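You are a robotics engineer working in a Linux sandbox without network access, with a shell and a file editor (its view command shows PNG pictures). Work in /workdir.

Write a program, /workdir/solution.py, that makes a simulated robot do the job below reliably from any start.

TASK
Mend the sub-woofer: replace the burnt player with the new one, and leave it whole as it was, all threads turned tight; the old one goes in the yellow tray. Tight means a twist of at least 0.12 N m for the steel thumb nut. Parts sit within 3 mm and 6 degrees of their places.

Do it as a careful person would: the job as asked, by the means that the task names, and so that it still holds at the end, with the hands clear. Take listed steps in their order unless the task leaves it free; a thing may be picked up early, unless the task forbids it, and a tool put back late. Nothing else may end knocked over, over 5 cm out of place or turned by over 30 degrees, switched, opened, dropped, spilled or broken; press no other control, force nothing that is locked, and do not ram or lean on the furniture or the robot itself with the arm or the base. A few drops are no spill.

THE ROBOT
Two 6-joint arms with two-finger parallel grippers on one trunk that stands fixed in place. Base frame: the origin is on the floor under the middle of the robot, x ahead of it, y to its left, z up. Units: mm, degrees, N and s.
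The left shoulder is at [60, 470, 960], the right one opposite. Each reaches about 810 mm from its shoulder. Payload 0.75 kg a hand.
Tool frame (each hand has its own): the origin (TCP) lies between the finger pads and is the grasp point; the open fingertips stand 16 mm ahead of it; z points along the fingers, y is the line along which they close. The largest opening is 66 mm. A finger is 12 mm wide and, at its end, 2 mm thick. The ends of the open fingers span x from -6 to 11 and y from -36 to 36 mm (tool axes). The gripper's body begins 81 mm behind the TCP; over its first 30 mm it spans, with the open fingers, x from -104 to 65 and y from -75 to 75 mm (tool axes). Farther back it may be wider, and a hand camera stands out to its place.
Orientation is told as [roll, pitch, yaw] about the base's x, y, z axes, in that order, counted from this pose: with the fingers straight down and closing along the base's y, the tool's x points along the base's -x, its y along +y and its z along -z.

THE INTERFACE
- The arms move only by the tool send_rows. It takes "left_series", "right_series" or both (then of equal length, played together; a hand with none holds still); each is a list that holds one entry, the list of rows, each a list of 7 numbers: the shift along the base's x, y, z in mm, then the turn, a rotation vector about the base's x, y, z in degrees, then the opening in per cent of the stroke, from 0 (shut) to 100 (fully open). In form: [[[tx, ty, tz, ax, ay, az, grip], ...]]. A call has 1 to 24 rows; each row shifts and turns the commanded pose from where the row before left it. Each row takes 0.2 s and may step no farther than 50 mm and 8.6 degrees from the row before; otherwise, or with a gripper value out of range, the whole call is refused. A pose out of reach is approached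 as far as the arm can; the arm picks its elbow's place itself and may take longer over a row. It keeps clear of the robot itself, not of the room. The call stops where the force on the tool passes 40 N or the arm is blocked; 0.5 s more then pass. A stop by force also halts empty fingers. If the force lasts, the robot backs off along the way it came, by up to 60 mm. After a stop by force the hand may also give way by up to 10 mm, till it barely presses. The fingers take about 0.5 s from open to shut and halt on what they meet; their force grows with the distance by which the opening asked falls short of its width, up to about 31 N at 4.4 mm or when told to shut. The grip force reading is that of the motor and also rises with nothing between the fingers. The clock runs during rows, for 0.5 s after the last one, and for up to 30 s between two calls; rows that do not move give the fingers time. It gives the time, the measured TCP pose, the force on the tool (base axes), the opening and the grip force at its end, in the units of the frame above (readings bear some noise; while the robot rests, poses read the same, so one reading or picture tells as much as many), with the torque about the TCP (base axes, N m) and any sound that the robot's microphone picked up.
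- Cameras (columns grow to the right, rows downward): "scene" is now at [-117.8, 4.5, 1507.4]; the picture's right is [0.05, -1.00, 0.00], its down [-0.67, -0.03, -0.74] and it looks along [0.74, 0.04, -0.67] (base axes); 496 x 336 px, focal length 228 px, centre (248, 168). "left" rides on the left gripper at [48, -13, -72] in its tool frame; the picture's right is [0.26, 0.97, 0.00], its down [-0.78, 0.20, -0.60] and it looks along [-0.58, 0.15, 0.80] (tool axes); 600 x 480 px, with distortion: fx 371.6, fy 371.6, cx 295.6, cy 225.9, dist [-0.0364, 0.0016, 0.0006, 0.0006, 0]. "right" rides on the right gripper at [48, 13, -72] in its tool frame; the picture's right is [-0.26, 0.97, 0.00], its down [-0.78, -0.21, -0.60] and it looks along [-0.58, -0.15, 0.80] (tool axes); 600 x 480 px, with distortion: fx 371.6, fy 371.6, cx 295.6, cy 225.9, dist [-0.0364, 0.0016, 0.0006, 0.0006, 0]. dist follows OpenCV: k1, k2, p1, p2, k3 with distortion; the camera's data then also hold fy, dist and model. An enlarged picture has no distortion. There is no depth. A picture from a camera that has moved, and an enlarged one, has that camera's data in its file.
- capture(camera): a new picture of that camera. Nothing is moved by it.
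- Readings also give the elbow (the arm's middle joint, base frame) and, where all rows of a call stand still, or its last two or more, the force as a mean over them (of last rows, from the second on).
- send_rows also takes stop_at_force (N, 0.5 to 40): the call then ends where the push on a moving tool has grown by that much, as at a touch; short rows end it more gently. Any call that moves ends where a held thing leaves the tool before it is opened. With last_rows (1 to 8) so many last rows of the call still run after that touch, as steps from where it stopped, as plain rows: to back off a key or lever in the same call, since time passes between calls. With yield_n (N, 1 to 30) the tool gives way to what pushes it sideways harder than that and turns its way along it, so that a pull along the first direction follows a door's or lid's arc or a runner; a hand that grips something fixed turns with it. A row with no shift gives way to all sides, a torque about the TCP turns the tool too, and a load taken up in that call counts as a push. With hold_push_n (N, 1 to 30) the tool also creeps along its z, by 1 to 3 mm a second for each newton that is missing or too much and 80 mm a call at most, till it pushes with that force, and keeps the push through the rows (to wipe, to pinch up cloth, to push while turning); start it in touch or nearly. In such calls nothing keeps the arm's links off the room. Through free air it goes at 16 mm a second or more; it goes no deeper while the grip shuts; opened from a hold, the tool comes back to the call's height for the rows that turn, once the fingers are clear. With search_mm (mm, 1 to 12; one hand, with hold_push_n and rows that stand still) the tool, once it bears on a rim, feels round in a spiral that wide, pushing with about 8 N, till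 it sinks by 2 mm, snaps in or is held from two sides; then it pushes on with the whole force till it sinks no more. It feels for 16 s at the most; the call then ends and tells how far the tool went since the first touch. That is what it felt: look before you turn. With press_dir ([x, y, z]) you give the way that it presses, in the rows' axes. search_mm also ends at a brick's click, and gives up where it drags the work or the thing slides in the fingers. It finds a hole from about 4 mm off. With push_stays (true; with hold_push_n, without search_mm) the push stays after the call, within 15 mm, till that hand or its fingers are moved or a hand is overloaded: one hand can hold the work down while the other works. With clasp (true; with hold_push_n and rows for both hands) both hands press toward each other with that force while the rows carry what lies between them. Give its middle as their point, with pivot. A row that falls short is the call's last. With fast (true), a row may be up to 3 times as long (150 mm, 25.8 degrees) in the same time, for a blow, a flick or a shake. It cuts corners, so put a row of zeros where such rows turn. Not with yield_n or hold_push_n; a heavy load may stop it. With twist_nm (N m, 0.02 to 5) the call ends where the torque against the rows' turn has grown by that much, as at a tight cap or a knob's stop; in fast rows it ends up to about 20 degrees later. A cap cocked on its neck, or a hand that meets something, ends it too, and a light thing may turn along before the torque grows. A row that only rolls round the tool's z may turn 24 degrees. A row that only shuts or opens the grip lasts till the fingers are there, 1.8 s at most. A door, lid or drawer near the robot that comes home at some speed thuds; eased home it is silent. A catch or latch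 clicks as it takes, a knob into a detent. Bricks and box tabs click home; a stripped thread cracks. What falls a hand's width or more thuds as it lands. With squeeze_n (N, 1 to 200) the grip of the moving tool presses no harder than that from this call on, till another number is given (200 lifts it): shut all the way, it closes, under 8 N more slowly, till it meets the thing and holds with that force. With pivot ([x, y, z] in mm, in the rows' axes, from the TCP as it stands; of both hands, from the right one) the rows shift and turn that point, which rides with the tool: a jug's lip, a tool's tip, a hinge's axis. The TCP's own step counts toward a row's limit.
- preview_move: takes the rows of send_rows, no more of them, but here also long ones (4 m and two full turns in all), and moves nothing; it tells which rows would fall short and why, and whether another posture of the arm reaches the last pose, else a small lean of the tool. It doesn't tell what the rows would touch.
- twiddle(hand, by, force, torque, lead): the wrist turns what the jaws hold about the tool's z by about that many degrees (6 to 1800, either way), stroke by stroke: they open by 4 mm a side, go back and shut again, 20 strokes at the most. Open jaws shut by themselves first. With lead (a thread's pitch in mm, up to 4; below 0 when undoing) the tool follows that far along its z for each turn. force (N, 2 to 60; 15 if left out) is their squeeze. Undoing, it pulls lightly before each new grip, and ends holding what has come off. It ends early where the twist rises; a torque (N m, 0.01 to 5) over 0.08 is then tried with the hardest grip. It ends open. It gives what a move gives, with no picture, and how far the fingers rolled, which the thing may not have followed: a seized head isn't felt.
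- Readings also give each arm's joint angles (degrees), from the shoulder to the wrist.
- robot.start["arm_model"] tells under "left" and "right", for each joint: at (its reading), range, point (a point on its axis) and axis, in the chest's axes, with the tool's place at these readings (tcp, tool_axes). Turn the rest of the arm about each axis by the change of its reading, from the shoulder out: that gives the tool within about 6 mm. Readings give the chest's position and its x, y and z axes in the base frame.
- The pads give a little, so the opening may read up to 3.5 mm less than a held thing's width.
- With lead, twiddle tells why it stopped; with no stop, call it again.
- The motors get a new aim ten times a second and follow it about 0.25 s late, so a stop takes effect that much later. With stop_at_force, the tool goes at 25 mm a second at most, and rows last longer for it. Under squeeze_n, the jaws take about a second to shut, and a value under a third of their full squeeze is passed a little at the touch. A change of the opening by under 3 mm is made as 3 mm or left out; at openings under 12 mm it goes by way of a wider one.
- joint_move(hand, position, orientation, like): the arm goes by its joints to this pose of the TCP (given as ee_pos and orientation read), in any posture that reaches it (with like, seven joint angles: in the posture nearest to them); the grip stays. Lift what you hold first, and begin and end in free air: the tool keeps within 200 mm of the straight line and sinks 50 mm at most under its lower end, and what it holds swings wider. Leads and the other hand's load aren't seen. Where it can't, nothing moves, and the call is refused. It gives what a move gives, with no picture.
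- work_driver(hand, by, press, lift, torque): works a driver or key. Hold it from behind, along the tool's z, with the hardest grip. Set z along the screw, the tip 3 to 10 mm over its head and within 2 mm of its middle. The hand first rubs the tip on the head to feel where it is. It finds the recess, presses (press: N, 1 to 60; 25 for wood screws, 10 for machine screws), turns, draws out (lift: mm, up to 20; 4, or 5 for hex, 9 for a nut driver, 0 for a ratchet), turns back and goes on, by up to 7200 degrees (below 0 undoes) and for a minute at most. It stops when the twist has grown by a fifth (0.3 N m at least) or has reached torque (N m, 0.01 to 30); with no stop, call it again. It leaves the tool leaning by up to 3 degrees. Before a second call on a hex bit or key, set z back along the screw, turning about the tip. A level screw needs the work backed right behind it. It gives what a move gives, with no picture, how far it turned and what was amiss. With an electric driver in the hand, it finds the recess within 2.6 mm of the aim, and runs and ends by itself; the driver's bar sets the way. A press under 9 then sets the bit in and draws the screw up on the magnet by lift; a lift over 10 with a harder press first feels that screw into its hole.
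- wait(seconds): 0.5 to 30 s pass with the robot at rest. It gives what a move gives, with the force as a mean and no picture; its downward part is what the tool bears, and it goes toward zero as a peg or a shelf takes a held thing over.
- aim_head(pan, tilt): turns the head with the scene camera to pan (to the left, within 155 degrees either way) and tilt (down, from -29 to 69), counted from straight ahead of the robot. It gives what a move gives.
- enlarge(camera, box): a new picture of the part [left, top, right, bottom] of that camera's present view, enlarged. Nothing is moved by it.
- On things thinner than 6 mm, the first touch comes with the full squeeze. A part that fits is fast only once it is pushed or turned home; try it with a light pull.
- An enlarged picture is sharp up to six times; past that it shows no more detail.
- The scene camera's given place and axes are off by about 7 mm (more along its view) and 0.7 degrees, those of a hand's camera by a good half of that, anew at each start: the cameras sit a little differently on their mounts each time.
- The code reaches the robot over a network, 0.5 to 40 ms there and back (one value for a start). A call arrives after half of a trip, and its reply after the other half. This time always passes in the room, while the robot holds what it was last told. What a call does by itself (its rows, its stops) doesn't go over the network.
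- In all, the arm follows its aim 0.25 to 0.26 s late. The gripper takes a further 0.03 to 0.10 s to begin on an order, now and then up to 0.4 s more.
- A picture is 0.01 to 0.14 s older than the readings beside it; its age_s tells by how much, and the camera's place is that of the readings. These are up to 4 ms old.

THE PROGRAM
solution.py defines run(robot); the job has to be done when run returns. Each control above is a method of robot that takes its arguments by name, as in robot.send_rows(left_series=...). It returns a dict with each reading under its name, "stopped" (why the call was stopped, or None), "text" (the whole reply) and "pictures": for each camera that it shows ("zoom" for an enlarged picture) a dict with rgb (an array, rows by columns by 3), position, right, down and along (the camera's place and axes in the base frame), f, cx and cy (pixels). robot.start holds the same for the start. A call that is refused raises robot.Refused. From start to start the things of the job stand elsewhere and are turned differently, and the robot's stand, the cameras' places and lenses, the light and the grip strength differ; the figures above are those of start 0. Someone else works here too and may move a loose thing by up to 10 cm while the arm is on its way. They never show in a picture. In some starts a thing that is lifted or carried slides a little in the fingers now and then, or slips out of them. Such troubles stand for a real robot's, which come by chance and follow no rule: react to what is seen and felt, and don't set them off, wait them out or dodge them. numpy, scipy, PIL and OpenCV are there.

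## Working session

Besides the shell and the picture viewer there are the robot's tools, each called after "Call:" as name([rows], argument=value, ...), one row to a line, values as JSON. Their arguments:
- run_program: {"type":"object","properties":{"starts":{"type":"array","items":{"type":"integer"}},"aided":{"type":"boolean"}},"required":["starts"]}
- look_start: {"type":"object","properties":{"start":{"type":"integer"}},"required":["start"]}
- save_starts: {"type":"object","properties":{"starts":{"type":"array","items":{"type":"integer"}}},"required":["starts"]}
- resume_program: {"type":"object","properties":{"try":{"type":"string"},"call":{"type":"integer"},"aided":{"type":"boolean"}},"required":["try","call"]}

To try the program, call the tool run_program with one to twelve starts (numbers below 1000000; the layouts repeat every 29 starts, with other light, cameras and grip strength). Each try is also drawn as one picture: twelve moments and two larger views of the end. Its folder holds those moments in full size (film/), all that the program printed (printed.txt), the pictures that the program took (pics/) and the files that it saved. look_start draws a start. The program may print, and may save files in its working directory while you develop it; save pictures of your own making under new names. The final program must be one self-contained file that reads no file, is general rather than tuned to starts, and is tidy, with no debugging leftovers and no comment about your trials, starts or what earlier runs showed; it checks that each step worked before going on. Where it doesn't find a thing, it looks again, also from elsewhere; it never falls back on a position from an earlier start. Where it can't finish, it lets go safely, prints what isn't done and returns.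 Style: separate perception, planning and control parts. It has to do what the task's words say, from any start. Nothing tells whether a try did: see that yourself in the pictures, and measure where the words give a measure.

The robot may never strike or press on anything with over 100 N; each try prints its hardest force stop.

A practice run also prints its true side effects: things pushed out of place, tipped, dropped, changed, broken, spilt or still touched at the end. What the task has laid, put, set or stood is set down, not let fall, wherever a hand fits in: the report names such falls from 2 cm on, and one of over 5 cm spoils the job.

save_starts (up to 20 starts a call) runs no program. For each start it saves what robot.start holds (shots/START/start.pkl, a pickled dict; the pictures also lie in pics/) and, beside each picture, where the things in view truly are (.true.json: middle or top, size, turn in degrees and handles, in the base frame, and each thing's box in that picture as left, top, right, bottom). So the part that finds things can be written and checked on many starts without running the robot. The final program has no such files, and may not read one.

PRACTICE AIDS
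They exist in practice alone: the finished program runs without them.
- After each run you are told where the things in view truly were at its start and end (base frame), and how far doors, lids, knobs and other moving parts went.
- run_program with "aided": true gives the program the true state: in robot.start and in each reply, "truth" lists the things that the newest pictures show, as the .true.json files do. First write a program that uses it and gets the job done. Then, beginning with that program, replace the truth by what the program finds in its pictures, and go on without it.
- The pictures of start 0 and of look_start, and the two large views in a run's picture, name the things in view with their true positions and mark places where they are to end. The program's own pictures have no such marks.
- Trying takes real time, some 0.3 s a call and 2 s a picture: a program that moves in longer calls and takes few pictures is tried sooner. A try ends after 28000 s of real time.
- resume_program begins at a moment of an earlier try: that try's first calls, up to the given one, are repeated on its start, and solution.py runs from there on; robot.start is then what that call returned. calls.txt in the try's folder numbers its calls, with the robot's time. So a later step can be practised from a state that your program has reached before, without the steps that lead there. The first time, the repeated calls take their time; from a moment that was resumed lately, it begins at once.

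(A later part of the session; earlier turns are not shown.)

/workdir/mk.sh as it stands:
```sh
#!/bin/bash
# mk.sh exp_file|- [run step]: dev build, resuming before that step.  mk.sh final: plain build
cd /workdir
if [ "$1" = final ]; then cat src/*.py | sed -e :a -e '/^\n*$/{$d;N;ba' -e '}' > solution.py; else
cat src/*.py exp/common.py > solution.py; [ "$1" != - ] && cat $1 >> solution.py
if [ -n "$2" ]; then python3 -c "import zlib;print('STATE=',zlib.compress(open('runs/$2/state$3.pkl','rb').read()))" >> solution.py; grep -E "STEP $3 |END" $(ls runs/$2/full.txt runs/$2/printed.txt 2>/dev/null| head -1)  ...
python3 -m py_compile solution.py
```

```bash
cd /workdir && cat src/i_eyes.py src/d_world.py
```

```text
# ======================================================================================
# Looking: taking pictures from the right places, and keeping the beliefs up to date
# ======================================================================================

TABLE_GUESS = 740.
FOUND, SURE = .42, .6  # the least scores at which a thing counts as seen, and as found where it wasn't expected


class Eyes:
    def __init__(self, robot, bench, hands, calibration):
        self.robot, self.bench, self.hands, self.calibration = robot, bench, hands, calibration
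        self.scene_fix = np.eye(4)  # brings the scene camera into line with the hands

    # ---- pictures

    def zoomed(self, camera, view, points):
        """An enlarged picture of these points (camera frame), if they are in the camera's view."""
        pixels, size = view.project(points), (view.width, view.height)
        low, high = np.clip(pixels.min(0), 0, size), np.clip(pixels.max(0), 0, size)
        if (high - low).min() < 20:
            return view
        return View(self.robot.enlarge(camera=camera, box=[int(value) for value in (*low, *high)])["pictures"]["zoom"])

    def scene(self, centre, reach):
        view = View(self.robot.capture(camera="scene")["pictures"]["scene"])
        corners = centre + grid((-1, 1), (-1, 1), (0, 1)) * np.r_[np.broadcast_to(reach, 2), 40]
        view = self.zoomed("scene", view, apply(inv(self.scene_fix @ view.read), corners))
        view.pose = self.scene_fix @ view.read
        return view

    def through(self, hand, of_load=False):
        view, mount = View(self.robot.capture(camera=hand.side)["pictures"][hand.side]), self.calibration.mount(hand.side)
        view.pose = hand.pose @ mount
        view.screens.append((finger_shape(hand.opening, .7), inv(mount)))
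        if hand.load and not of_load:
            view.screens.append((hand.load.shape, inv(mount) @ hand.load.local))
        return view

    def look_at(self, hand, target, distance, roll=0., lean=0.):
        tool = viewpoint(hand.arm, hand.told_mount, target, distance, roll, lean)
        while apply(tool, TIP * UP)[2] < self.bench.table + CRUISE + 10:
            distance += 10
            tool = viewpoint(hand.arm, hand.told_mount, target, distance, roll, lean)
        hand.grip = 100.
        hand.travel(tool)
        return self.through(hand)

    def views_around(self, centre):
        """Views for a search, nearest first, each with the middle and the radius of what it covers."""
        for hand in self.hands.values():
            hand.retire()
        centre = np.r_[centre[:2], self.bench.table]
        tiles = sorted(grid((330, 560), np.arange(-460, 461, 230), [centre[2]]), key=lambda tile: norm(tile - centre))
        for tile in [centre] + tiles:
            yield self.scene(tile, 170), tile, 135
        for tile in [centre] + tiles[:6]:
            for hand in sorted(self.hands.values(), key=lambda hand: norm(tile - hand.arm.shoulder)):
                if 330 < norm(tile - hand.arm.shoulder) < 800 and not hand.load:
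                    view = self.look_at(hand, tile, 340)
                    hand.retire()
                    yield view, tile, 150

    # ---- the sub-woofer

    def spot_woofer(self, view, centre, radius, rise):
        shape = self.bench.assembly()
        score, T = best_standing(view, shape, overhead_guesses(view, shape, centre, radius, range(0, 360, 4)), rise)
        return level(T) if score > FOUND - .07 else None

    def survey(self):
        """Finds the things of the job, gauges both arms against the sub-woofer and maps the table."""
        for hand in self.hands.values():
            hand.restate_aim()
            hand.retire()
        for pan in (0, 35, -35):
            self.robot.aim_head(pan=pan, tilt=52)
            middle = apply(spin(pan), (460, 0, TABLE_GUESS))
            wide = self.scene(middle, (280, 600))
            box = self.spot_woofer(wide, middle, 400, 3)
            if box is not None:
                box = self.spot_woofer(self.scene(apply(box, DECK * UP), 150), box[:3, 3], 40, 5)
            if box is not None:
                break
        else:
            raise Mishap("the sub-woofer was not found")
        self.calibration.state[-4:] = *box[:3, 3], heading(box)
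        for hand in sorted(self.hands.values(), key=lambda hand: norm(box[:3, 3] - hand.arm.shoulder)):
            self.gauge(hand)
        self.scene_fix = self.calibration.box() @ inv(box) @ self.scene_fix
        wide.pose = self.scene_fix @ wide.read
        middle[2] = self.bench.table
        for part in (self.bench.tray, self.bench.new):
            self.seek(part, part.pose[:3, 3] if self.spot(wide, part, middle, 400) else middle)
        self.bench.ground = ground_map(wide, self.bench.resting(), self.bench.table)

    def gauge(self, hand):
        """Learns where the camera sits from the fingers, then the arm's errors from several views."""
        stations = (280, 0, 0), (230, 55, 5), (230, -55, 5), (190, 0, 25), (170, 0, 0)
        best = 0.
        for station in stations:
            self.look_at(hand, apply(self.calibration.box(), PANEL_TOP * UP), *station)
            views, shapes = [], []
            for opening in (36, Hand.STROKE):
                hand.set_grip(opening)
                views.insert(0, View(self.robot.capture(camera=hand.side)["pictures"][hand.side]))
                shapes.insert(0, finger_shape(hand.opening))
            score, seen = fit_fingers(views, shapes, inv(hand.told_mount))
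            if score > best:
                best, self.calibration.mounts[hand.side] = score, inv(seen)
            if best > .6:
                break
        for station in stations:
            self.sight(hand, self.look_at(hand, apply(self.calibration.box(), PANEL_TOP * UP), *station), 0)
        hand.retire()

    def sight(self, hand, view=None, doubt=1.5):
        """Measures the sub-woofer from a hand's camera. It may have slid by `doubt` mm, or been moved."""
        view, shape, calibration = view or self.through(hand), self.bench.assembly(), self.calibration
        frame = inv(calibration.mount(hand.side))

        def best_fit(reach):
            expected = inv(view.pose) @ calibration.box()
            starts = [expected] + (swivel_guesses(view, shape, expected, reach) if reach else [])
            return max((refine(view, shape, expected, frame, (20, 20, 20, 6, 6, 6) if not doubt else (8, 8, 3, 1, 1, 4), start)
                        for start in starts), key=lambda fit: fit.merit)

        fit = best_fit(0)
        if fit.merit < .62 or not doubt:
            fit = best_fit(70)
        if fit.merit < FOUND:
            box = self.spot_woofer(view, calibration.box()[:3, 3], 140, 2)
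            if box is not None:
                calibration.move_box(box)
                fit = best_fit(20)
        if fit.merit < FOUND:
            raise Lost(self.bench.woofer)
        sighting = hand.side, hand.read, hand.joints, fit, frame
        calibration.doubt_box(doubt, doubt / 2)
        if calibration.surprise(*sighting) > 6:
            calibration.doubt_box(15, 6)
        calibration.learn(*sighting)
        view.pose = hand.pose @ calibration.mount(hand.side)
        return view

    def inspect(self, hand):
        """Measures the sub-woofer from where all of it is in view."""
        self.sight(hand, self.look_at(hand, apply(self.calibration.box(), PANEL_TOP * UP), 210))

    # ---- loose parts

    def accept(self, view, part, guesses, rise, lean=.7, least=FOUND):
        """Takes the best of the guesses for the part's place, if the picture bears it out."""
        others = [other.pose[:3, 3] for other in self.bench.resting(part) if other.width == part.width]
        guesses = [guess for guess in guesses if all(norm(guess[:3, 3] - other) > 14 for other in others)]
        score, T = best_standing(view, part.shape, guesses, rise, lean)
        if score < least:
            return False
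        T = level(T) @ slope(T) if part in self.bench.flat else level(T)
        if part.pose is not None and part.period < 360:
            change = heading(T) - heading(part.pose)
            T = T @ spin((wrap(change, part.period) if part.period else 0) - change)
        aboard = T[2, 3] > self.bench.table + DECK - 10 and part is not self.bench.panel
        part.place(T, self.bench.woofer if aboard else None)
        return True

    def spot(self, view, part, centre, radius):
        """Looks for a part that stands within the radius of the centre and at its level, or that lies as before."""
        guesses = overhead_guesses(view, part.shape, centre, radius, np.arange(0, part.period or 1, 5))
        if part.pose is not None:
            guesses.append(level(pose(part.pose[:3, :3], np.r_[part.pose[:2, 3], centre[2]])))
        if part not in self.bench.flat:
            return self.accept(view, part, guesses, .3)
        return self.accept(view, part, guesses + guesses_near(view, part.shape, part.pose), 1, 2, (FOUND + SURE) / 2)

    def search(self, view, part, centre, radius):
        """Looks for a part at every level over a place of the table, and for a flat one also askew."""
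        if part not in self.bench.flat:
            return any(self.spot(view, part, centre + floor * UP, radius) for floor in self.bench.floors(part))
        centres = [centre + height * UP for height in (0, 28, 55, DECK + 2, DECK + 25)]
        return self.accept(view, part, askew_guesses(view, part.shape, centres, radius, np.arange(0, part.period, 5)), 10, 8, SURE)

    def confirm(self, hand, part):
        """Measures a thing from close by, where it is believed to be."""
        view = self.through(hand)
        if self.bench.woofer in (part, part.carrier):
            self.sight(hand, view)
        if not (part is self.bench.woofer or part.seated or self.accept(view, part, guesses_near(view, part.shape, part.pose), 2)):
            raise Lost(part)

    def locate(self, hand, part):
        """Looks for a part from well above the place where it was last seen."""
        place = self.bench.footing(part)
        if not self.spot(self.look_at(hand, place + part.height * UP, 200 + part.half[0]), part, place, 120):
            raise Lost(part)

    def review(self, near):
        """Has the scene camera check the loose things that someone may have moved to or from a place."""
        for part in (self.bench.tray, self.bench.new):
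            place = self.bench.footing(part)
            if part.carrier is None and norm(place - near) < 300 and not self.spot(self.scene(place, 170), part, place, 120):
                self.seek(part, place)

    def find_again(self, part):
        """Looks for a thing that has gone: first from over its last place, then everywhere."""
        bench, place = self.bench, part.pose[:3, 3]
        hand = min(self.hands.values(), key=lambda hand: norm(hand.pose[:3, 3] - place))
        if hand.load:
            return self.seek(part, place)
        if part is not bench.panel and norm(bench.off_seat(part)[:2]) < 30 and self.in_seat(hand, part):
            return
        centre = np.r_[place[:2], bench.table]
        views = (self.look_at(hand, centre + 50 * UP, 230 + part.half[0], *station) for station in ((0, 0), (60, 10), (-60, 10)))
        if not any(self.search(view, part, centre, 120) for view in views):
            self.seek(part, place)
        off = bench.off_seat(part)
        if norm(off[:2]) < 12 and (not part.period or part is bench.panel and off[2] < 6):
            bench.seat(part, THREAD_LENGTH * (part in bench.nuts))

    def in_seat(self, hand, part):
        """Finds the sub-woofer anew, and tells whether the part is in its seat there."""
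        bench, place = self.bench, part.pose
        try:
            view = self.sight(hand, self.look_at(hand, np.r_[place[:2, 3], bench.table + DECK], 190))
        except Lost:
            self.seek(bench.woofer, place[:3, 3])
            return True
        if part is bench.woofer:
            return True
        if not part.seated:
            bench.seat(part, THREAD_LENGTH * (part in bench.nuts))
        score, T = best_standing(view, part.shape, [part.pose])
        if score < FOUND - .1 or norm(gap(T, part.pose)[:3]) > 3:
            part.place(place)
        return part.seated

    def seek(self, part, near):
        """Searches the whole table for a thing."""
        for view, centre, radius in self.views_around(near):
            if part is self.bench.woofer:
                box = self.spot_woofer(view, centre, radius + 100, 2)
                if box is not None:
                    return self.calibration.move_box(box)
            elif self.search(view, part, centre, radius):
                return
        raise Mishap(f"the {part.name} was not found")

    def check_load(self, hand, part, held, standing=False):
        """How a part sits between the fingers. One view tells little of its depth, but while the
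        part is still standing its height is known, and later it can only have slid downward."""
        view, camera = self.through(hand, of_load=True), inv(self.calibration.mount(hand.side))
        pads = shift(1.5, 0, TIP - 4)
        if standing:
            spread, starts = (2.5, .6, .15, .4, .6, 1.5), grid((0, -3, 3), [0], [0], [0])
        elif part is self.bench.panel:
            spread, starts = (1, .3, 2, 2, 5, 4), grid([0], (0, 3), (0, -5, 5), (0, -3, 3, -6, 6))
        elif part.period:
            spread, starts = (2, .3, 2, 1, 5, 1.5), grid((0, -3, 3), (0, 3, 6), (0, -5, 5), [0])
        else:
            spread, starts = (.3, .2, 1, .2, .4, 1), grid([0], (0, 2.5, 5), [0], [0])
        starts = [camera @ pads @ motion((x, 0, z, 0, swing, roll)) @ inv(pads) @ held for x, z, swing, roll in starts]
        fit = max((refine(view, part.shape, camera @ held, camera @ pads, spread, start) for start in starts),
                  key=lambda fit: fit.merit)
        return inv(camera) @ fit.T if fit.merit > .37 else held


# ======================================================================================
# The world as it is believed to be
# ======================================================================================

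class Mishap(Exception):
    """A step did not go as expected."""


class NoRoom(Mishap):
    """No place was found for a thing, or no way to get it there."""


class Lost(Mishap):
    """A thing is not where it was believed to be."""

    def __init__(self, part):
        super().__init__(f"the {part.name} is not where it was expected")
        self.part = part


class Part:
    """A loose thing, where it is, and how it is handled.

    It stands on the table or rides on a carrier: the sub-woofer or a hand. `hold` is the place
    of the fingertips on it, `width` the opening read there, `closings` the headings of the hand.
    It meets its mates `depth` above its `seat`, and if it is `plumb`, only an upright hand gets it on and off."""

    def __init__(self, name, shape, seat=(0, 0, 0), hold=(0, 0, 0), width=0., depth=0.,
                 closings=(0, 180), plumb=True, period=360):
        self.name, self.shape, self.seat = name, shape, shift(*seat)
        self.hold, self.width, self.depth = np.array(hold, float), width, depth
        self.closings, self.plumb = closings, plumb
        self.period = period  # it looks the same after this turn; 0 if it is round
        corners = np.concatenate(shape.corners)
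        self.half, self.height = np.abs(corners[:, :2]).max(0), corners[:, 2].max()
        self.gape = min(width + 16, 66.)
        self.carrier, self.local, self.seated = None, None, False
        self.leg, self.gripped = None, None  # the plan by which it was last taken, and its pose in the tool then

    @property
    def pose(self):
        return self.local if self.carrier is None else self.carrier.pose @ self.local

    @property
    def held(self):
        return self.carrier is not None and not isinstance(self.carrier, Part)

    @property
    def proud(self):
        """How far a seated part still is from being home."""
        return self.local[2, 3] - self.seat[2, 3]

    def place(self, T, carrier=None):
        self.local = T if carrier is None else inv(carrier.pose) @ T
        self.carrier, self.seated = carrier, False


class Woofer(Part):
    """The cabinet. Its place is part of the calibration, as the arms are gauged against it."""

    def __init__(self, calibration):
        super().__init__("sub-woofer", cabinet_shape(), hold=(*PORT, 143.3), width=57.4,
                         closings=range(0, 360, 10))
        self.calibration = calibration

    @property
    def pose(self):
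        return self.calibration.box()

    @contextmanager
    def supposed_at(self, T):
        believed = self.calibration.state.copy()
        self.calibration.state[-4:-2] = T[:2, 3]
        try:
            yield
        finally:
            self.calibration.state = believed


class Bench:
    """All the things of the job."""

    def __init__(self, calibration):
        self.woofer = Woofer(calibration)
        self.knobs = [Part(f"knob {n + 1}", knob_shape(), (*at, 143), (0, 0, 4), 17.1, 11, period=0)
                      for n, at in enumerate(SHAFTS)]
        self.panel = Part("face panel", panel_shape(), (0, 0, DECK), (*PORT, 32.3), 57.4, 15, (90, 270))
        self.nuts = [Part(f"thumb nut {n + 1}", nut_shape(), (*at, 125), (0, 0, 4), 19.4, 11, period=0)
                     for n, at in enumerate(STUDS)]
        self.frame = Part("clamp frame", frame_shape(), (*CRADLE, 119), (0, 0, .8), 36.8, 24, period=180)
        self.old, self.new = (Part(name, player_shape(new), (*CRADLE, DECK), (0, 0, 16), 20.9, 4, plumb=False)
                              for name, new in (("burnt player", False), ("new player", True)))
        self.tray = Part("yellow tray", tray_shape(), period=180)
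        self.parts = [*self.knobs, self.panel, *self.nuts, self.frame, self.old]
        for part in self.parts:
            self.seat(part)
        self.parts += [self.new, self.tray]
        self.flat = [self.panel, self.frame]
        self.ground = None  # a map of the table and of what else stands on it

    @property
    def table(self):
        return self.woofer.pose[2, 3]

    def seat(self, part, proud=0.):
        part.carrier, part.local, part.seated = self.woofer, shift(z=proud) @ part.seat, True

    def floors(self, part):
        """The heights over the table at which a part may have come to stand."""
        if part in (self.tray, self.panel) or self.ground is None:
            return [0]
        return [0, PANEL_TOP] if self.panel.seated else [0, DECK, PANEL_TOP - DECK]

    def footing(self, part):
        """A part's place, at the height of what it stands on."""
        x, y, z = part.pose[:3, 3]
        return np.array([x, y, min(self.table + np.array(self.floors(part)), key=lambda floor: abs(floor - z))])

    def on_table(self, part):
        return part.carrier is None and tilt(part.pose) < 8 and part.pose[2, 3] < self.table + 12

    def off_seat(self, part, T=None):
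        """The shift and the turn by which a part, or a pose of it, is out of its seat."""
        return gap(part.pose if T is None else T, self.woofer.pose @ part.seat)

    def assembly(self):
        """The cabinet with the parts that are in their seats, as one shape."""
        shape = Shape(2.).join(self.woofer.shape, (0, 0, 0))
        for part in self.parts:
            if part.seated:
                shape.join(part.shape, part.local[:3, 3])
        return shape

    def resting(self, but=None):
        """The things whose place is known and that no hand holds."""
        return [thing for thing in (self.woofer, *self.parts) if thing is not but and thing.pose is not None
                and (thing.carrier is None or thing.carrier is self.woofer and but is not self.woofer)]
```

```bash
cd /workdir && ./mk.sh exp/drop.py
```

```text
(no output)
```

Call:
run_program(starts=[0,1,5,6,13,14,17,24], aided=true)

```text
start 0: the program ran to its end; ended at 941 s after 520 calls; force stops 0; side effects: sub cabinet was pushed out of place; picture: runs/048_start0/film.png
truly, at the start (base frame, mm): new player middle [597.0, -63.0, 756.0], turned 128.0 degrees; sub-woofer face panel middle [495.0, 100.0, 870.0], turned -90.0 degrees; black control knob middle [419.0, 138.0, 890.0], turned -90.0 degrees; black control knob middle [455.0, 138.0, 890.0], turned -90.0 degrees; black control knob middle [491.0, 138.0, 890.0], turned -90.0 degrees; burnt player middle [465.0, 62.0, 866.0], turned -90.0 degrees; yellow tray top [383.0, -103.0, 744.0], turned 105.0 degrees; small sub-woofer middle [495.0, 100.0, 817.0], turned -90.0 degrees; yellow tray middle [383.0, -103.0, 751.0], turned 105.0 degrees
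truly, at the end (base frame, mm): new player middle [397.0, 123.0, 866.0], turned -87.0 degrees; clamp frame middle [437.0, 299.0, 774.0], turned 90.0 degrees; steel thumb nut middle [353.0, 157.0, 856.0], turned -61.0 degrees; steel thumb nut middle [432.0, 161.0, 856.0], turned -71.0 degrees; sub-woofer face panel middle [392.0, 368.0, 760.0], turned 3.0 degrees; burnt player middle [383.0, -104.0, 760.0], turned -164.0 degrees; yellow tray top [383.0, -103.0, 744.0], turned 105.0 degrees; small sub-woofer middle [425.0, 163.0, 817.0], turned -87.0 degrees; yellow tray middle [383.0, -103.0, 751.0], turned 105.0 degrees; sub-woofer leaflet middle [759.0, 217.0, 873.0], turned -98.0 degrees; rear right speaker middle [575.0, 475.0, 792.0], turned -90.0 degrees
194 s5 ** DROP face panel [ -6.3  24.5 173.8]
195 s5   ** MISHAP the face panel is not where it was expected ['offer', 'travel', 'send']
203 s5 ** found [ -6.  32. 146.] [-13.   3.] 13 true (array([-10.,  36., 147.]), 13)
395 s8 ** DROP clamp frame [-18.8  72.4 179.4]
396 s8   ** MISHAP the clamp frame is not where it was expected ['offer', 'travel', 'send']
403 s8 ** found [ 23. 136.  27.] [0. 0.] -3 true (array([ 15., 140.,  33.]), 180)
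<run_path>.NoRoom: no way was found to move the clamp frame

start 1: the program ran to its end; ended at 355 s after 239 calls; force stops 0; side effects: sub cabinet was pushed out of place; picture: runs/048_start1/film.png
truly, at the start (base frame, mm): new player middle [567.0, -189.0, 756.0], turned 73.0 degrees; clamp frame middle [415.0, -88.0, 861.0], turned -90.0 degrees; sub-woofer face panel middle [445.0, -50.0, 870.0], turned -90.0 degrees; black control knob middle [369.0, -12.0, 890.0], turned -90.0 degrees; black control knob middle [405.0, -12.0, 890.0], turned -90.0 degrees; burnt player middle [415.0, -88.0, 866.0], turned -90.0 degrees; yellow tray top [404.0, -205.0, 744.0], turned 178.0 degrees; small sub-woofer middle [445.0, -50.0, 817.0], turned -90.0 degrees; yellow tray middle [404.0, -205.0, 751.0], turned 178.0 degrees; rear right speaker middle [525.0, 325.0, 792.0], turned -90.0 degrees; sub-woofer leaflet middle [716.0, 114.0, 873.0], turned -101.0 degrees; front right speaker middle [525.0, 420.0, 792.0], turned -90.0 degrees
truly, at the end (base frame, mm): new player middle [567.0, -189.0, 756.0], turned 73.0 degrees; clamp frame middle [340.0, 4.0, 861.0], turned -81.0 degrees; sub-woofer face panel middle [362.0, 46.0, 870.0], turned -81.0 degrees; black control knob middle [546.0, 186.0, 747.0], turned -112.0 degrees; black control knob middle [502.0, 200.0, 747.0], turned -171.0 degrees; black control knob middle [262.0, 214.0, 747.0], turned -111.0 degrees; burnt player middle [339.0, 4.0, 866.0], turned -81.0 degrees; yellow tray top [404.0, -205.0, 744.0], turned 178.0 degrees; small sub-woofer middle [362.0, 46.0, 817.0], turned -81.0 degrees; yellow audio lead middle [333.0, 502.0, 742.0]; front right speaker middle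 [525.0, 420.0, 792.0], turned -90.0 degrees; red audio lead middle [405.0, 515.0, 743.0]; yellow tray middle [404.0, -205.0, 751.0], turned 178.0 degrees; test player middle [525.0, 533.0, 777.0], turned -90.0 degrees
<run_path>.NoRoom: no way was found to move the face panel

start 5: the program ran to its end; ended at 1131 s after 617 calls; force stops 0; side effects: sub cabinet was pushed out of place; picture: runs/048_start5/film.png
truly, at the start (base frame, mm): new player middle [528.0, -114.0, 756.0], turned 152.0 degrees; clamp frame middle [415.0, 12.0, 861.0], turned -90.0 degrees; sub-woofer face panel middle [445.0, 50.0, 870.0], turned -90.0 degrees; black control knob middle [369.0, 88.0, 890.0], turned -90.0 degrees; black control knob middle [405.0, 88.0, 890.0], turned -90.0 degrees; black control knob middle [441.0, 88.0, 890.0], turned -90.0 degrees; burnt player middle [415.0, 12.0, 866.0], turned -90.0 degrees; yellow tray top [383.0, -112.0, 744.0], turned -4.0 degrees; small sub-woofer middle [445.0, 50.0, 817.0], turned -90.0 degrees; yellow tray middle [383.0, -112.0, 751.0], turned -4.0 degrees
truly, at the end (base frame, mm): new player middle [355.0, 74.0, 866.0], turned -87.0 degrees; clamp frame middle [374.0, 204.0, 755.0], turned 93.0 degrees; steel thumb nut middle [303.0, 93.0, 857.0], turned -69.0 degrees; sub-woofer face panel middle [347.0, 324.0, 760.0], turned 3.0 degrees; black control knob middle [484.0, 290.0, 747.0], turned -148.0 degrees; black control knob middle [543.0, 246.0, 747.0], turned -87.0 degrees; black control knob middle [528.0, 291.0, 747.0], turned -148.0 degrees; burnt player middle [385.0, -109.0, 760.0], turned -94.0 degrees; yellow tray top [383.0, -112.0, 744.0], turned -4.0 degrees; small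 sub-woofer middle [382.0, 114.0, 817.0], turned -87.0 degrees; rear right speaker middle [525.0, 425.0, 792.0], turned -90.0 degrees; yellow tray middle [383.0, -112.0, 751.0], turned -4.0 degrees
243 s5 ** DROP face panel [-30.3 103.7 178.2]
244 s5   ** MISHAP the face panel is not where it was expected ['offer', 'travel', 'send']
259 s5 ** found [-19.  90.  99.] [-47.  17.] 28 true (array([-23.,  92., 100.]), 50)
447 s8 ** DROP clamp frame [-24.3   4.4 179.6]
448 s8   ** MISHAP the clamp frame is not where it was expected ['offer', 'travel', 'send']
455 s8 ** found [-17.   9. 119.] [-12.  -2.] -2 true (array([-25.,  10., 121.]), 13)
600 s11 ** DROP clamp frame [-24.5  90.1 186.1]
601 s11   ** MISHAP the clamp frame is not where it was expected ['offer', 'travel', 'send']
609 s11 ** found [ -4. 170.  -6.] [-30.   3.] -89 true (array([-8., 92., 14.]), 136)
<run_path>.NoRoom: no way was found to move the clamp frame

start 6: the program ran to its end; ended at 876 s after 480 calls; force stops 0; side effects: sub dead is still touched; picture: runs/048_start6/film.png
truly, at the start (base frame, mm): new player middle [496.0, -46.0, 756.0], turned -176.0 degrees; sub-woofer face panel middle [445.0, 100.0, 870.0], turned -90.0 degrees; black control knob middle [369.0, 138.0, 890.0], turned -90.0 degrees; black control knob middle [405.0, 138.0, 890.0], turned -90.0 degrees; burnt player middle [415.0, 62.0, 866.0], turned -90.0 degrees; yellow tray top [363.0, -86.0, 744.0], turned -121.0 degrees; yellow tray middle [363.0, -86.0, 751.0], turned -121.0 degrees; small sub-woofer middle [445.0, 100.0, 817.0], turned -90.0 degrees; rear right speaker middle [525.0, 475.0, 792.0], turned -90.0 degrees; sub-woofer leaflet middle [718.0, 199.0, 873.0], turned -98.0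 degrees
truly, at the end (base frame, mm): new player middle [496.0, -46.0, 756.0], turned -176.0 degrees; clamp frame middle [384.0, 133.0, 866.0], turned -102.0 degrees; steel thumb nut middle [340.0, 129.0, 856.0], turned -55.0 degrees; steel thumb nut middle [420.0, 128.0, 856.0], turned -169.0 degrees; sub-woofer face panel middle [357.0, 336.0, 760.0], turned 1.0 degrees; black control knob middle [478.0, 321.0, 747.0], turned -120.0 degrees; black control knob middle [523.0, 291.0, 747.0], turned -58.0 degrees; black control knob middle [568.0, 275.0, 747.0], turned -90.0 degrees; burnt player middle [384.0, 93.0, 866.0], turned -89.0 degrees; yellow tray top [363.0, -86.0, 744.0], turned -121.0 degrees; small sub-woofer middle [412.0, 132.0, 817.0], turned -89.0 degrees; yellow tray middle [363.0, -86.0, 751.0], turned -121.0 degrees; sub-woofer leaflet middle [718.0, 199.0, 873.0], turned -98.0 degrees; rear right speaker middle [525.0, 475.0, 792.0], turned -90.0 degrees
244 s5 ** DROP face panel [-46.8 130.3 182.3]
245 s5   ** MISHAP the face panel is not where it was expected ['offer', 'travel', 'send']
253 s5 ** found [-59.  92.  96.] [-38.  21.] 44 true (array([-58.,  93.,  97.]), 43)
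445 s8 ** DROP clamp frame [-28.4   3.1 178.2]
446 s8   ** MISHAP the clamp frame is not where it was expected ['offer', 'travel', 'send']
453 s8 ** found [-28.   1. 124.] [7. 0.] -14 true (array([-27.,   2., 124.]), 6)
456 s8   ** MISHAP something is in the way of the left hand ['pick', 'grasp', 'settle']
462 s8   ** MISHAP something is in the way of the left hand ['pick', 'grasp', 'settle']
468 s8   ** MISHAP something is in the way of the left hand ['pick', 'grasp', 'settle']
474 s8   ** MISHAP something is in the way of the left hand ['pick', 'grasp', 'settle']
480 s8   ** MISHAP something is in the way of the left hand ['pick', 'grasp', 'settle']
<run_path>.Mishap: something is in the way of the left hand

start 13: the program ran to its end; ended at 1268 s after 517 calls; force stops 0; side effects: sub cabinet was pushed out of place; picture: runs/048_start13/film.png
truly, at the start (base frame, mm): new player middle [313.0, 151.0, 756.0], turned 76.0 degrees; clamp frame middle [415.0, -38.0, 861.0], turned -90.0 degrees; sub-woofer face panel middle [445.0, 0.0, 870.0], turned -90.0 degrees; black control knob middle [369.0, 38.0, 890.0], turned -90.0 degrees; black control knob middle [405.0, 38.0, 890.0], turned -90.0 degrees; black control knob middle [441.0, 38.0, 890.0], turned -90.0 degrees; burnt player middle [415.0, -38.0, 866.0], turned -90.0 degrees; yellow tray top [355.0, -202.0, 744.0], turned 134.0 degrees; small sub-woofer middle [445.0, 0.0, 817.0], turned -90.0 degrees; yellow tray middle [355.0, -202.0, 751.0], turned 134.0 degrees
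truly, at the end (base frame, mm): new player middle [505.0, 253.0, 756.0], turned 119.0 degrees; clamp frame middle [356.0, 29.0, 861.0], turned -81.0 degrees; sub-woofer face panel middle [302.0, 238.0, 758.0], turned 113.0 degrees; black control knob middle [554.0, 210.0, 747.0], turned -110.0 degrees; burnt player middle [356.0, 29.0, 866.0], turned -81.0 degrees; yellow tray top [355.0, -202.0, 744.0], turned 134.0 degrees; yellow audio lead middle [332.0, 553.0, 742.0]; red audio lead middle [405.0, 565.0, 743.0]; front right speaker middle [525.0, 470.0, 792.0], turned -90.0 degrees; rear right speaker middle [525.0, 375.0, 792.0], turned -90.0 degrees; yellow tray middle [355.0, -202.0, 751.0], turned 134.0 degrees; red jack plug middle [387.0, 664.0, 746.0], turned -179.0 degrees; test player middle [525.0, 583.0, 777.0], turned -90.0 degrees; red jack plug middle [423.0, 664.0, 746.0], turned -1.0 degrees
292 s5 ** DROP face panel [-10.8  87.8 180.3]
293 s5   ** MISHAP the face panel is not where it was expected ['offer', 'travel', 'send']
365 s5   ** MISHAP the face panel was not found ['attempt', 'find_again', 'seek']
365 s5 ** found [-11.  88. 201.] [0. 0.] 38 true (array([-45., 174.,  19.]), 177)
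371 s5   ** MISHAP the face panel is not where it was expected ['lay', 'bring', 'locate']
441 s5   ** MISHAP the face panel was not found ['attempt', 'find_again', 'seek']
441 s5 ** found [-11.  88. 201.] [0. 0.] 38 true (array([-45., 174.,  19.]), 177)
447 s5   ** MISHAP the face panel is not where it was expected ['lay', 'bring', 'locate']
517 s5   ** MISHAP the face panel was not found ['attempt', 'find_again', 'seek']
517 s5 ** found [-11.  88. 201.] [0. 0.] 38 true (array([-45., 174.,  19.]), 177)
<run_path>.Mishap: the face panel was not found

start 14: the program ran to its end; ended at 1113 s after 451 calls; force stops 0; side effects: sub cabinet was pushed out of place; picture: runs/048_start14/film.png
truly, at the start (base frame, mm): new player middle [524.0, -43.0, 756.0], turned -144.0 degrees; sub-woofer face panel middle [545.0, 150.0, 870.0], turned -90.0 degrees; black control knob middle [469.0, 188.0, 890.0], turned -90.0 degrees; black control knob middle [505.0, 188.0, 890.0], turned -90.0 degrees; black control knob middle [541.0, 188.0, 890.0], turned -90.0 degrees; burnt player middle [515.0, 112.0, 866.0], turned -90.0 degrees; yellow tray top [382.0, -22.0, 744.0], turned 85.0 degrees; yellow tray middle [382.0, -22.0, 751.0], turned 85.0 degrees; small sub-woofer middle [545.0, 150.0, 817.0], turned -90.0 degrees
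truly, at the end (base frame, mm): new player middle [524.0, -43.0, 756.0], turned -144.0 degrees; clamp frame middle [441.0, 154.0, 861.0], turned -87.0 degrees; steel thumb nut middle [387.0, 151.0, 871.0], turned -87.0 degrees; sub-woofer face panel middle [432.0, 410.0, 762.0], turned 89.0 degrees; burnt player middle [440.0, 154.0, 866.0], turned -87.0 degrees; yellow tray top [382.0, -22.0, 744.0], turned 85.0 degrees; small sub-woofer middle [468.0, 193.0, 817.0], turned -87.0 degrees
248 s5 ** DROP face panel [  3.7  97.5 178.2]
249 s5   ** MISHAP the face panel is not where it was expected ['offer', 'travel', 'send']
315 s5   ** MISHAP the face panel was not found ['attempt', 'find_again', 'seek']
315 s5 ** found [  3.  97. 199.] [0. 0.] 0 true (array([-12., 214.,  22.]), 174)
319 s5   ** MISHAP the face panel is not where it was expected ['lay', 'bring', 'locate']
383 s5   ** MISHAP the face panel was not found ['attempt', 'find_again', 'seek']
383 s5 ** found [  3.  97. 199.] [0. 0.] 0 true (array([-12., 214.,  22.]), 174)
387 s5   ** MISHAP the face panel is not where it was expected ['lay', 'bring', 'locate']
451 s5   ** MISHAP the face panel was not found ['attempt', 'find_again', 'seek']
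451 s5 ** found [  3.  97. 199.] [0. 0.] 0 true (array([-12., 214.,  22.]), 174)
<run_path>.Mishap: the face panel was not found

start 17: the program ran to its end; ended at 1086 s after 435 calls; force stops 0; side effects: none; picture: runs/048_start17/film.png
truly, at the start (base frame, mm): new player middle [301.0, 18.0, 756.0], turned -92.0 degrees; clamp frame middle [365.0, 112.0, 861.0], turned -90.0 degrees; sub-woofer face panel middle [395.0, 150.0, 870.0], turned -90.0 degrees; black control knob middle [319.0, 188.0, 890.0], turned -90.0 degrees; black control knob middle [355.0, 188.0, 890.0], turned -90.0 degrees; black control knob middle [391.0, 188.0, 890.0], turned -90.0 degrees; burnt player middle [365.0, 112.0, 866.0], turned -90.0 degrees; yellow tray top [361.0, -67.0, 744.0], turned 3.0 degrees; yellow tray middle [361.0, -67.0, 751.0], turned 3.0 degrees; small sub-woofer middle [395.0, 150.0, 817.0], turned -90.0 degrees
truly, at the end (base frame, mm): new player middle [301.0, 18.0, 756.0], turned -92.0 degrees; clamp frame middle [369.0, 109.0, 861.0], turned -91.0 degrees; steel thumb nut middle [316.0, 110.0, 871.0], turned -91.0 degrees; sub-woofer face panel middle [351.0, 371.0, 758.0], turned 86.0 degrees; burnt player middle [369.0, 109.0, 866.0], turned -91.0 degrees; yellow tray top [361.0, -67.0, 744.0], turned 3.0 degrees; rear right speaker middle [475.0, 525.0, 792.0], turned -90.0 degrees; front right speaker middle [475.0, 620.0, 792.0], turned -90.0 degrees; small sub-woofer middle [400.0, 146.0, 817.0], turned -92.0 degrees; yellow audio lead middle [283.0, 702.0, 742.0]
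232 s5 ** DROP face panel [ -2.8  81.7 179.7]
233 s5   ** MISHAP the face panel is not where it was expected ['offer', 'travel', 'send']
299 s5   ** MISHAP the face panel was not found ['attempt', 'find_again', 'seek']
299 s5 ** found [ -3.  82. 201.] [0. 0.] -1 true (array([-49., 222.,  16.]), 177)
303 s5   ** MISHAP the face panel is not where it was expected ['lay', 'bring', 'locate']
367 s5   ** MISHAP the face panel was not found ['attempt', 'find_again', 'seek']
367 s5 ** found [ -3.  82. 201.] [0. 0.] -1 true (array([-49., 222.,  16.]), 177)
371 s5   ** MISHAP the face panel is not where it was expected ['lay', 'bring', 'locate']
435 s5   ** MISHAP the face panel was not found ['attempt', 'find_again', 'seek']
435 s5 ** found [ -3.  82. 201.] [0. 0.] -1 true (array([-49., 222.,  16.]), 177)
<run_path>.Mishap: the face panel was not found

start 24: the program ran to its end; ended at 2631 s after 1269 calls; force stops 0; side effects: none; picture: runs/048_start24/film.png
truly, at the start (base frame, mm): new player middle [500.0, -54.0, 756.0], turned 34.0 degrees; clamp frame middle [365.0, 62.0, 861.0], turned -90.0 degrees; sub-woofer face panel middle [395.0, 100.0, 870.0], turned -90.0 degrees; black control knob middle [355.0, 138.0, 890.0], turned -90.0 degrees; black control knob middle [391.0, 138.0, 890.0], turned -90.0 degrees; burnt player middle [365.0, 62.0, 866.0], turned -90.0 degrees; yellow tray top [340.0, -92.0, 744.0], turned 93.0 degrees; small sub-woofer middle [395.0, 100.0, 817.0], turned -90.0 degrees; yellow tray middle [340.0, -92.0, 751.0], turned 93.0 degrees; rear right speaker middle [475.0, 475.0, 792.0], turned -90.0 degrees; sub-woofer leaflet middle [689.0, 334.0, 873.0], turned -83.0 degrees
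truly, at the end (base frame, mm): new player middle [372.0, 45.0, 866.0], turned -90.0 degrees; clamp frame middle [372.0, 46.0, 861.0], turned -90.0 degrees; sub-woofer face panel middle [336.0, 311.0, 758.0], turned 103.0 degrees; burnt player middle [339.0, -96.0, 760.0], turned -178.0 degrees; yellow tray top [340.0, -92.0, 744.0], turned 93.0 degrees; rear right speaker middle [475.0, 475.0, 792.0], turned -90.0 degrees; front right speaker middle [475.0, 570.0, 792.0], turned -90.0 degrees; yellow audio lead middle [283.0, 652.0, 742.0]; red audio lead middle [355.0, 665.0, 743.0]
240 s5 ** DROP face panel [ -8.  156.6 180. ]
241 s5   ** MISHAP the face panel is not where it was expected ['offer', 'travel', 'send']
247 s5 ** found [  2. 158.  20.] [0. 0.] -4 true (array([  4., 156.,  20.]), 0)
421 s8 ** DROP clamp frame [-14.4  44.1 178.6]
422 s8   ** MISHAP the clamp frame is not where it was expected ['offer', 'travel', 'send']
429 s8 ** found [-14.  38. 133.] [-16.  16.] -17 true (array([-10.,  36., 133.]), 23)
548 s11 ** DROP clamp frame [-32.7  74.4 183.6]
549 s11   ** MISHAP the clamp frame is not where it was expected ['offer', 'travel', 'send']
555 s11 ** found [-34. 187.  31.] [0. 0.] 62 true (array([-29., 184.,  32.]), 180)
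1032 s15 ** DROP face panel [ -2.   34.9 186.4]
1033 s15   ** MISHAP the face panel is not where it was expected ['offer', 'travel', 'send']
1111 s15   ** MISHAP the face panel was not found ['attempt', 'find_again', 'seek']
1111 s15 ** found [  0.  34. 207.] [0. 0.] 0 true (array([-60., 226.,  16.]), 177)
1115 s15   ** MISHAP the face panel is not where it was expected ['lay', 'bring', 'locate']
1190 s15   ** MISHAP the face panel was not found ['attempt', 'find_again', 'seek']
1190 s15 ** found [  0.  34. 207.] [0. 0.] 0 true (array([-60., 226.,  16.]), 177)
1194 s15   ** MISHAP the face panel is not where it was expected ['lay', 'bring', 'locate']
1269 s15   ** MISHAP the face panel was not found ['attempt', 'find_again', 'seek']
1269 s15 ** found [  0.  34. 207.] [0. 0.] 0 true (array([-60., 226.,  16.]), 177)
<run_path>.Mishap: the face panel was not found
```

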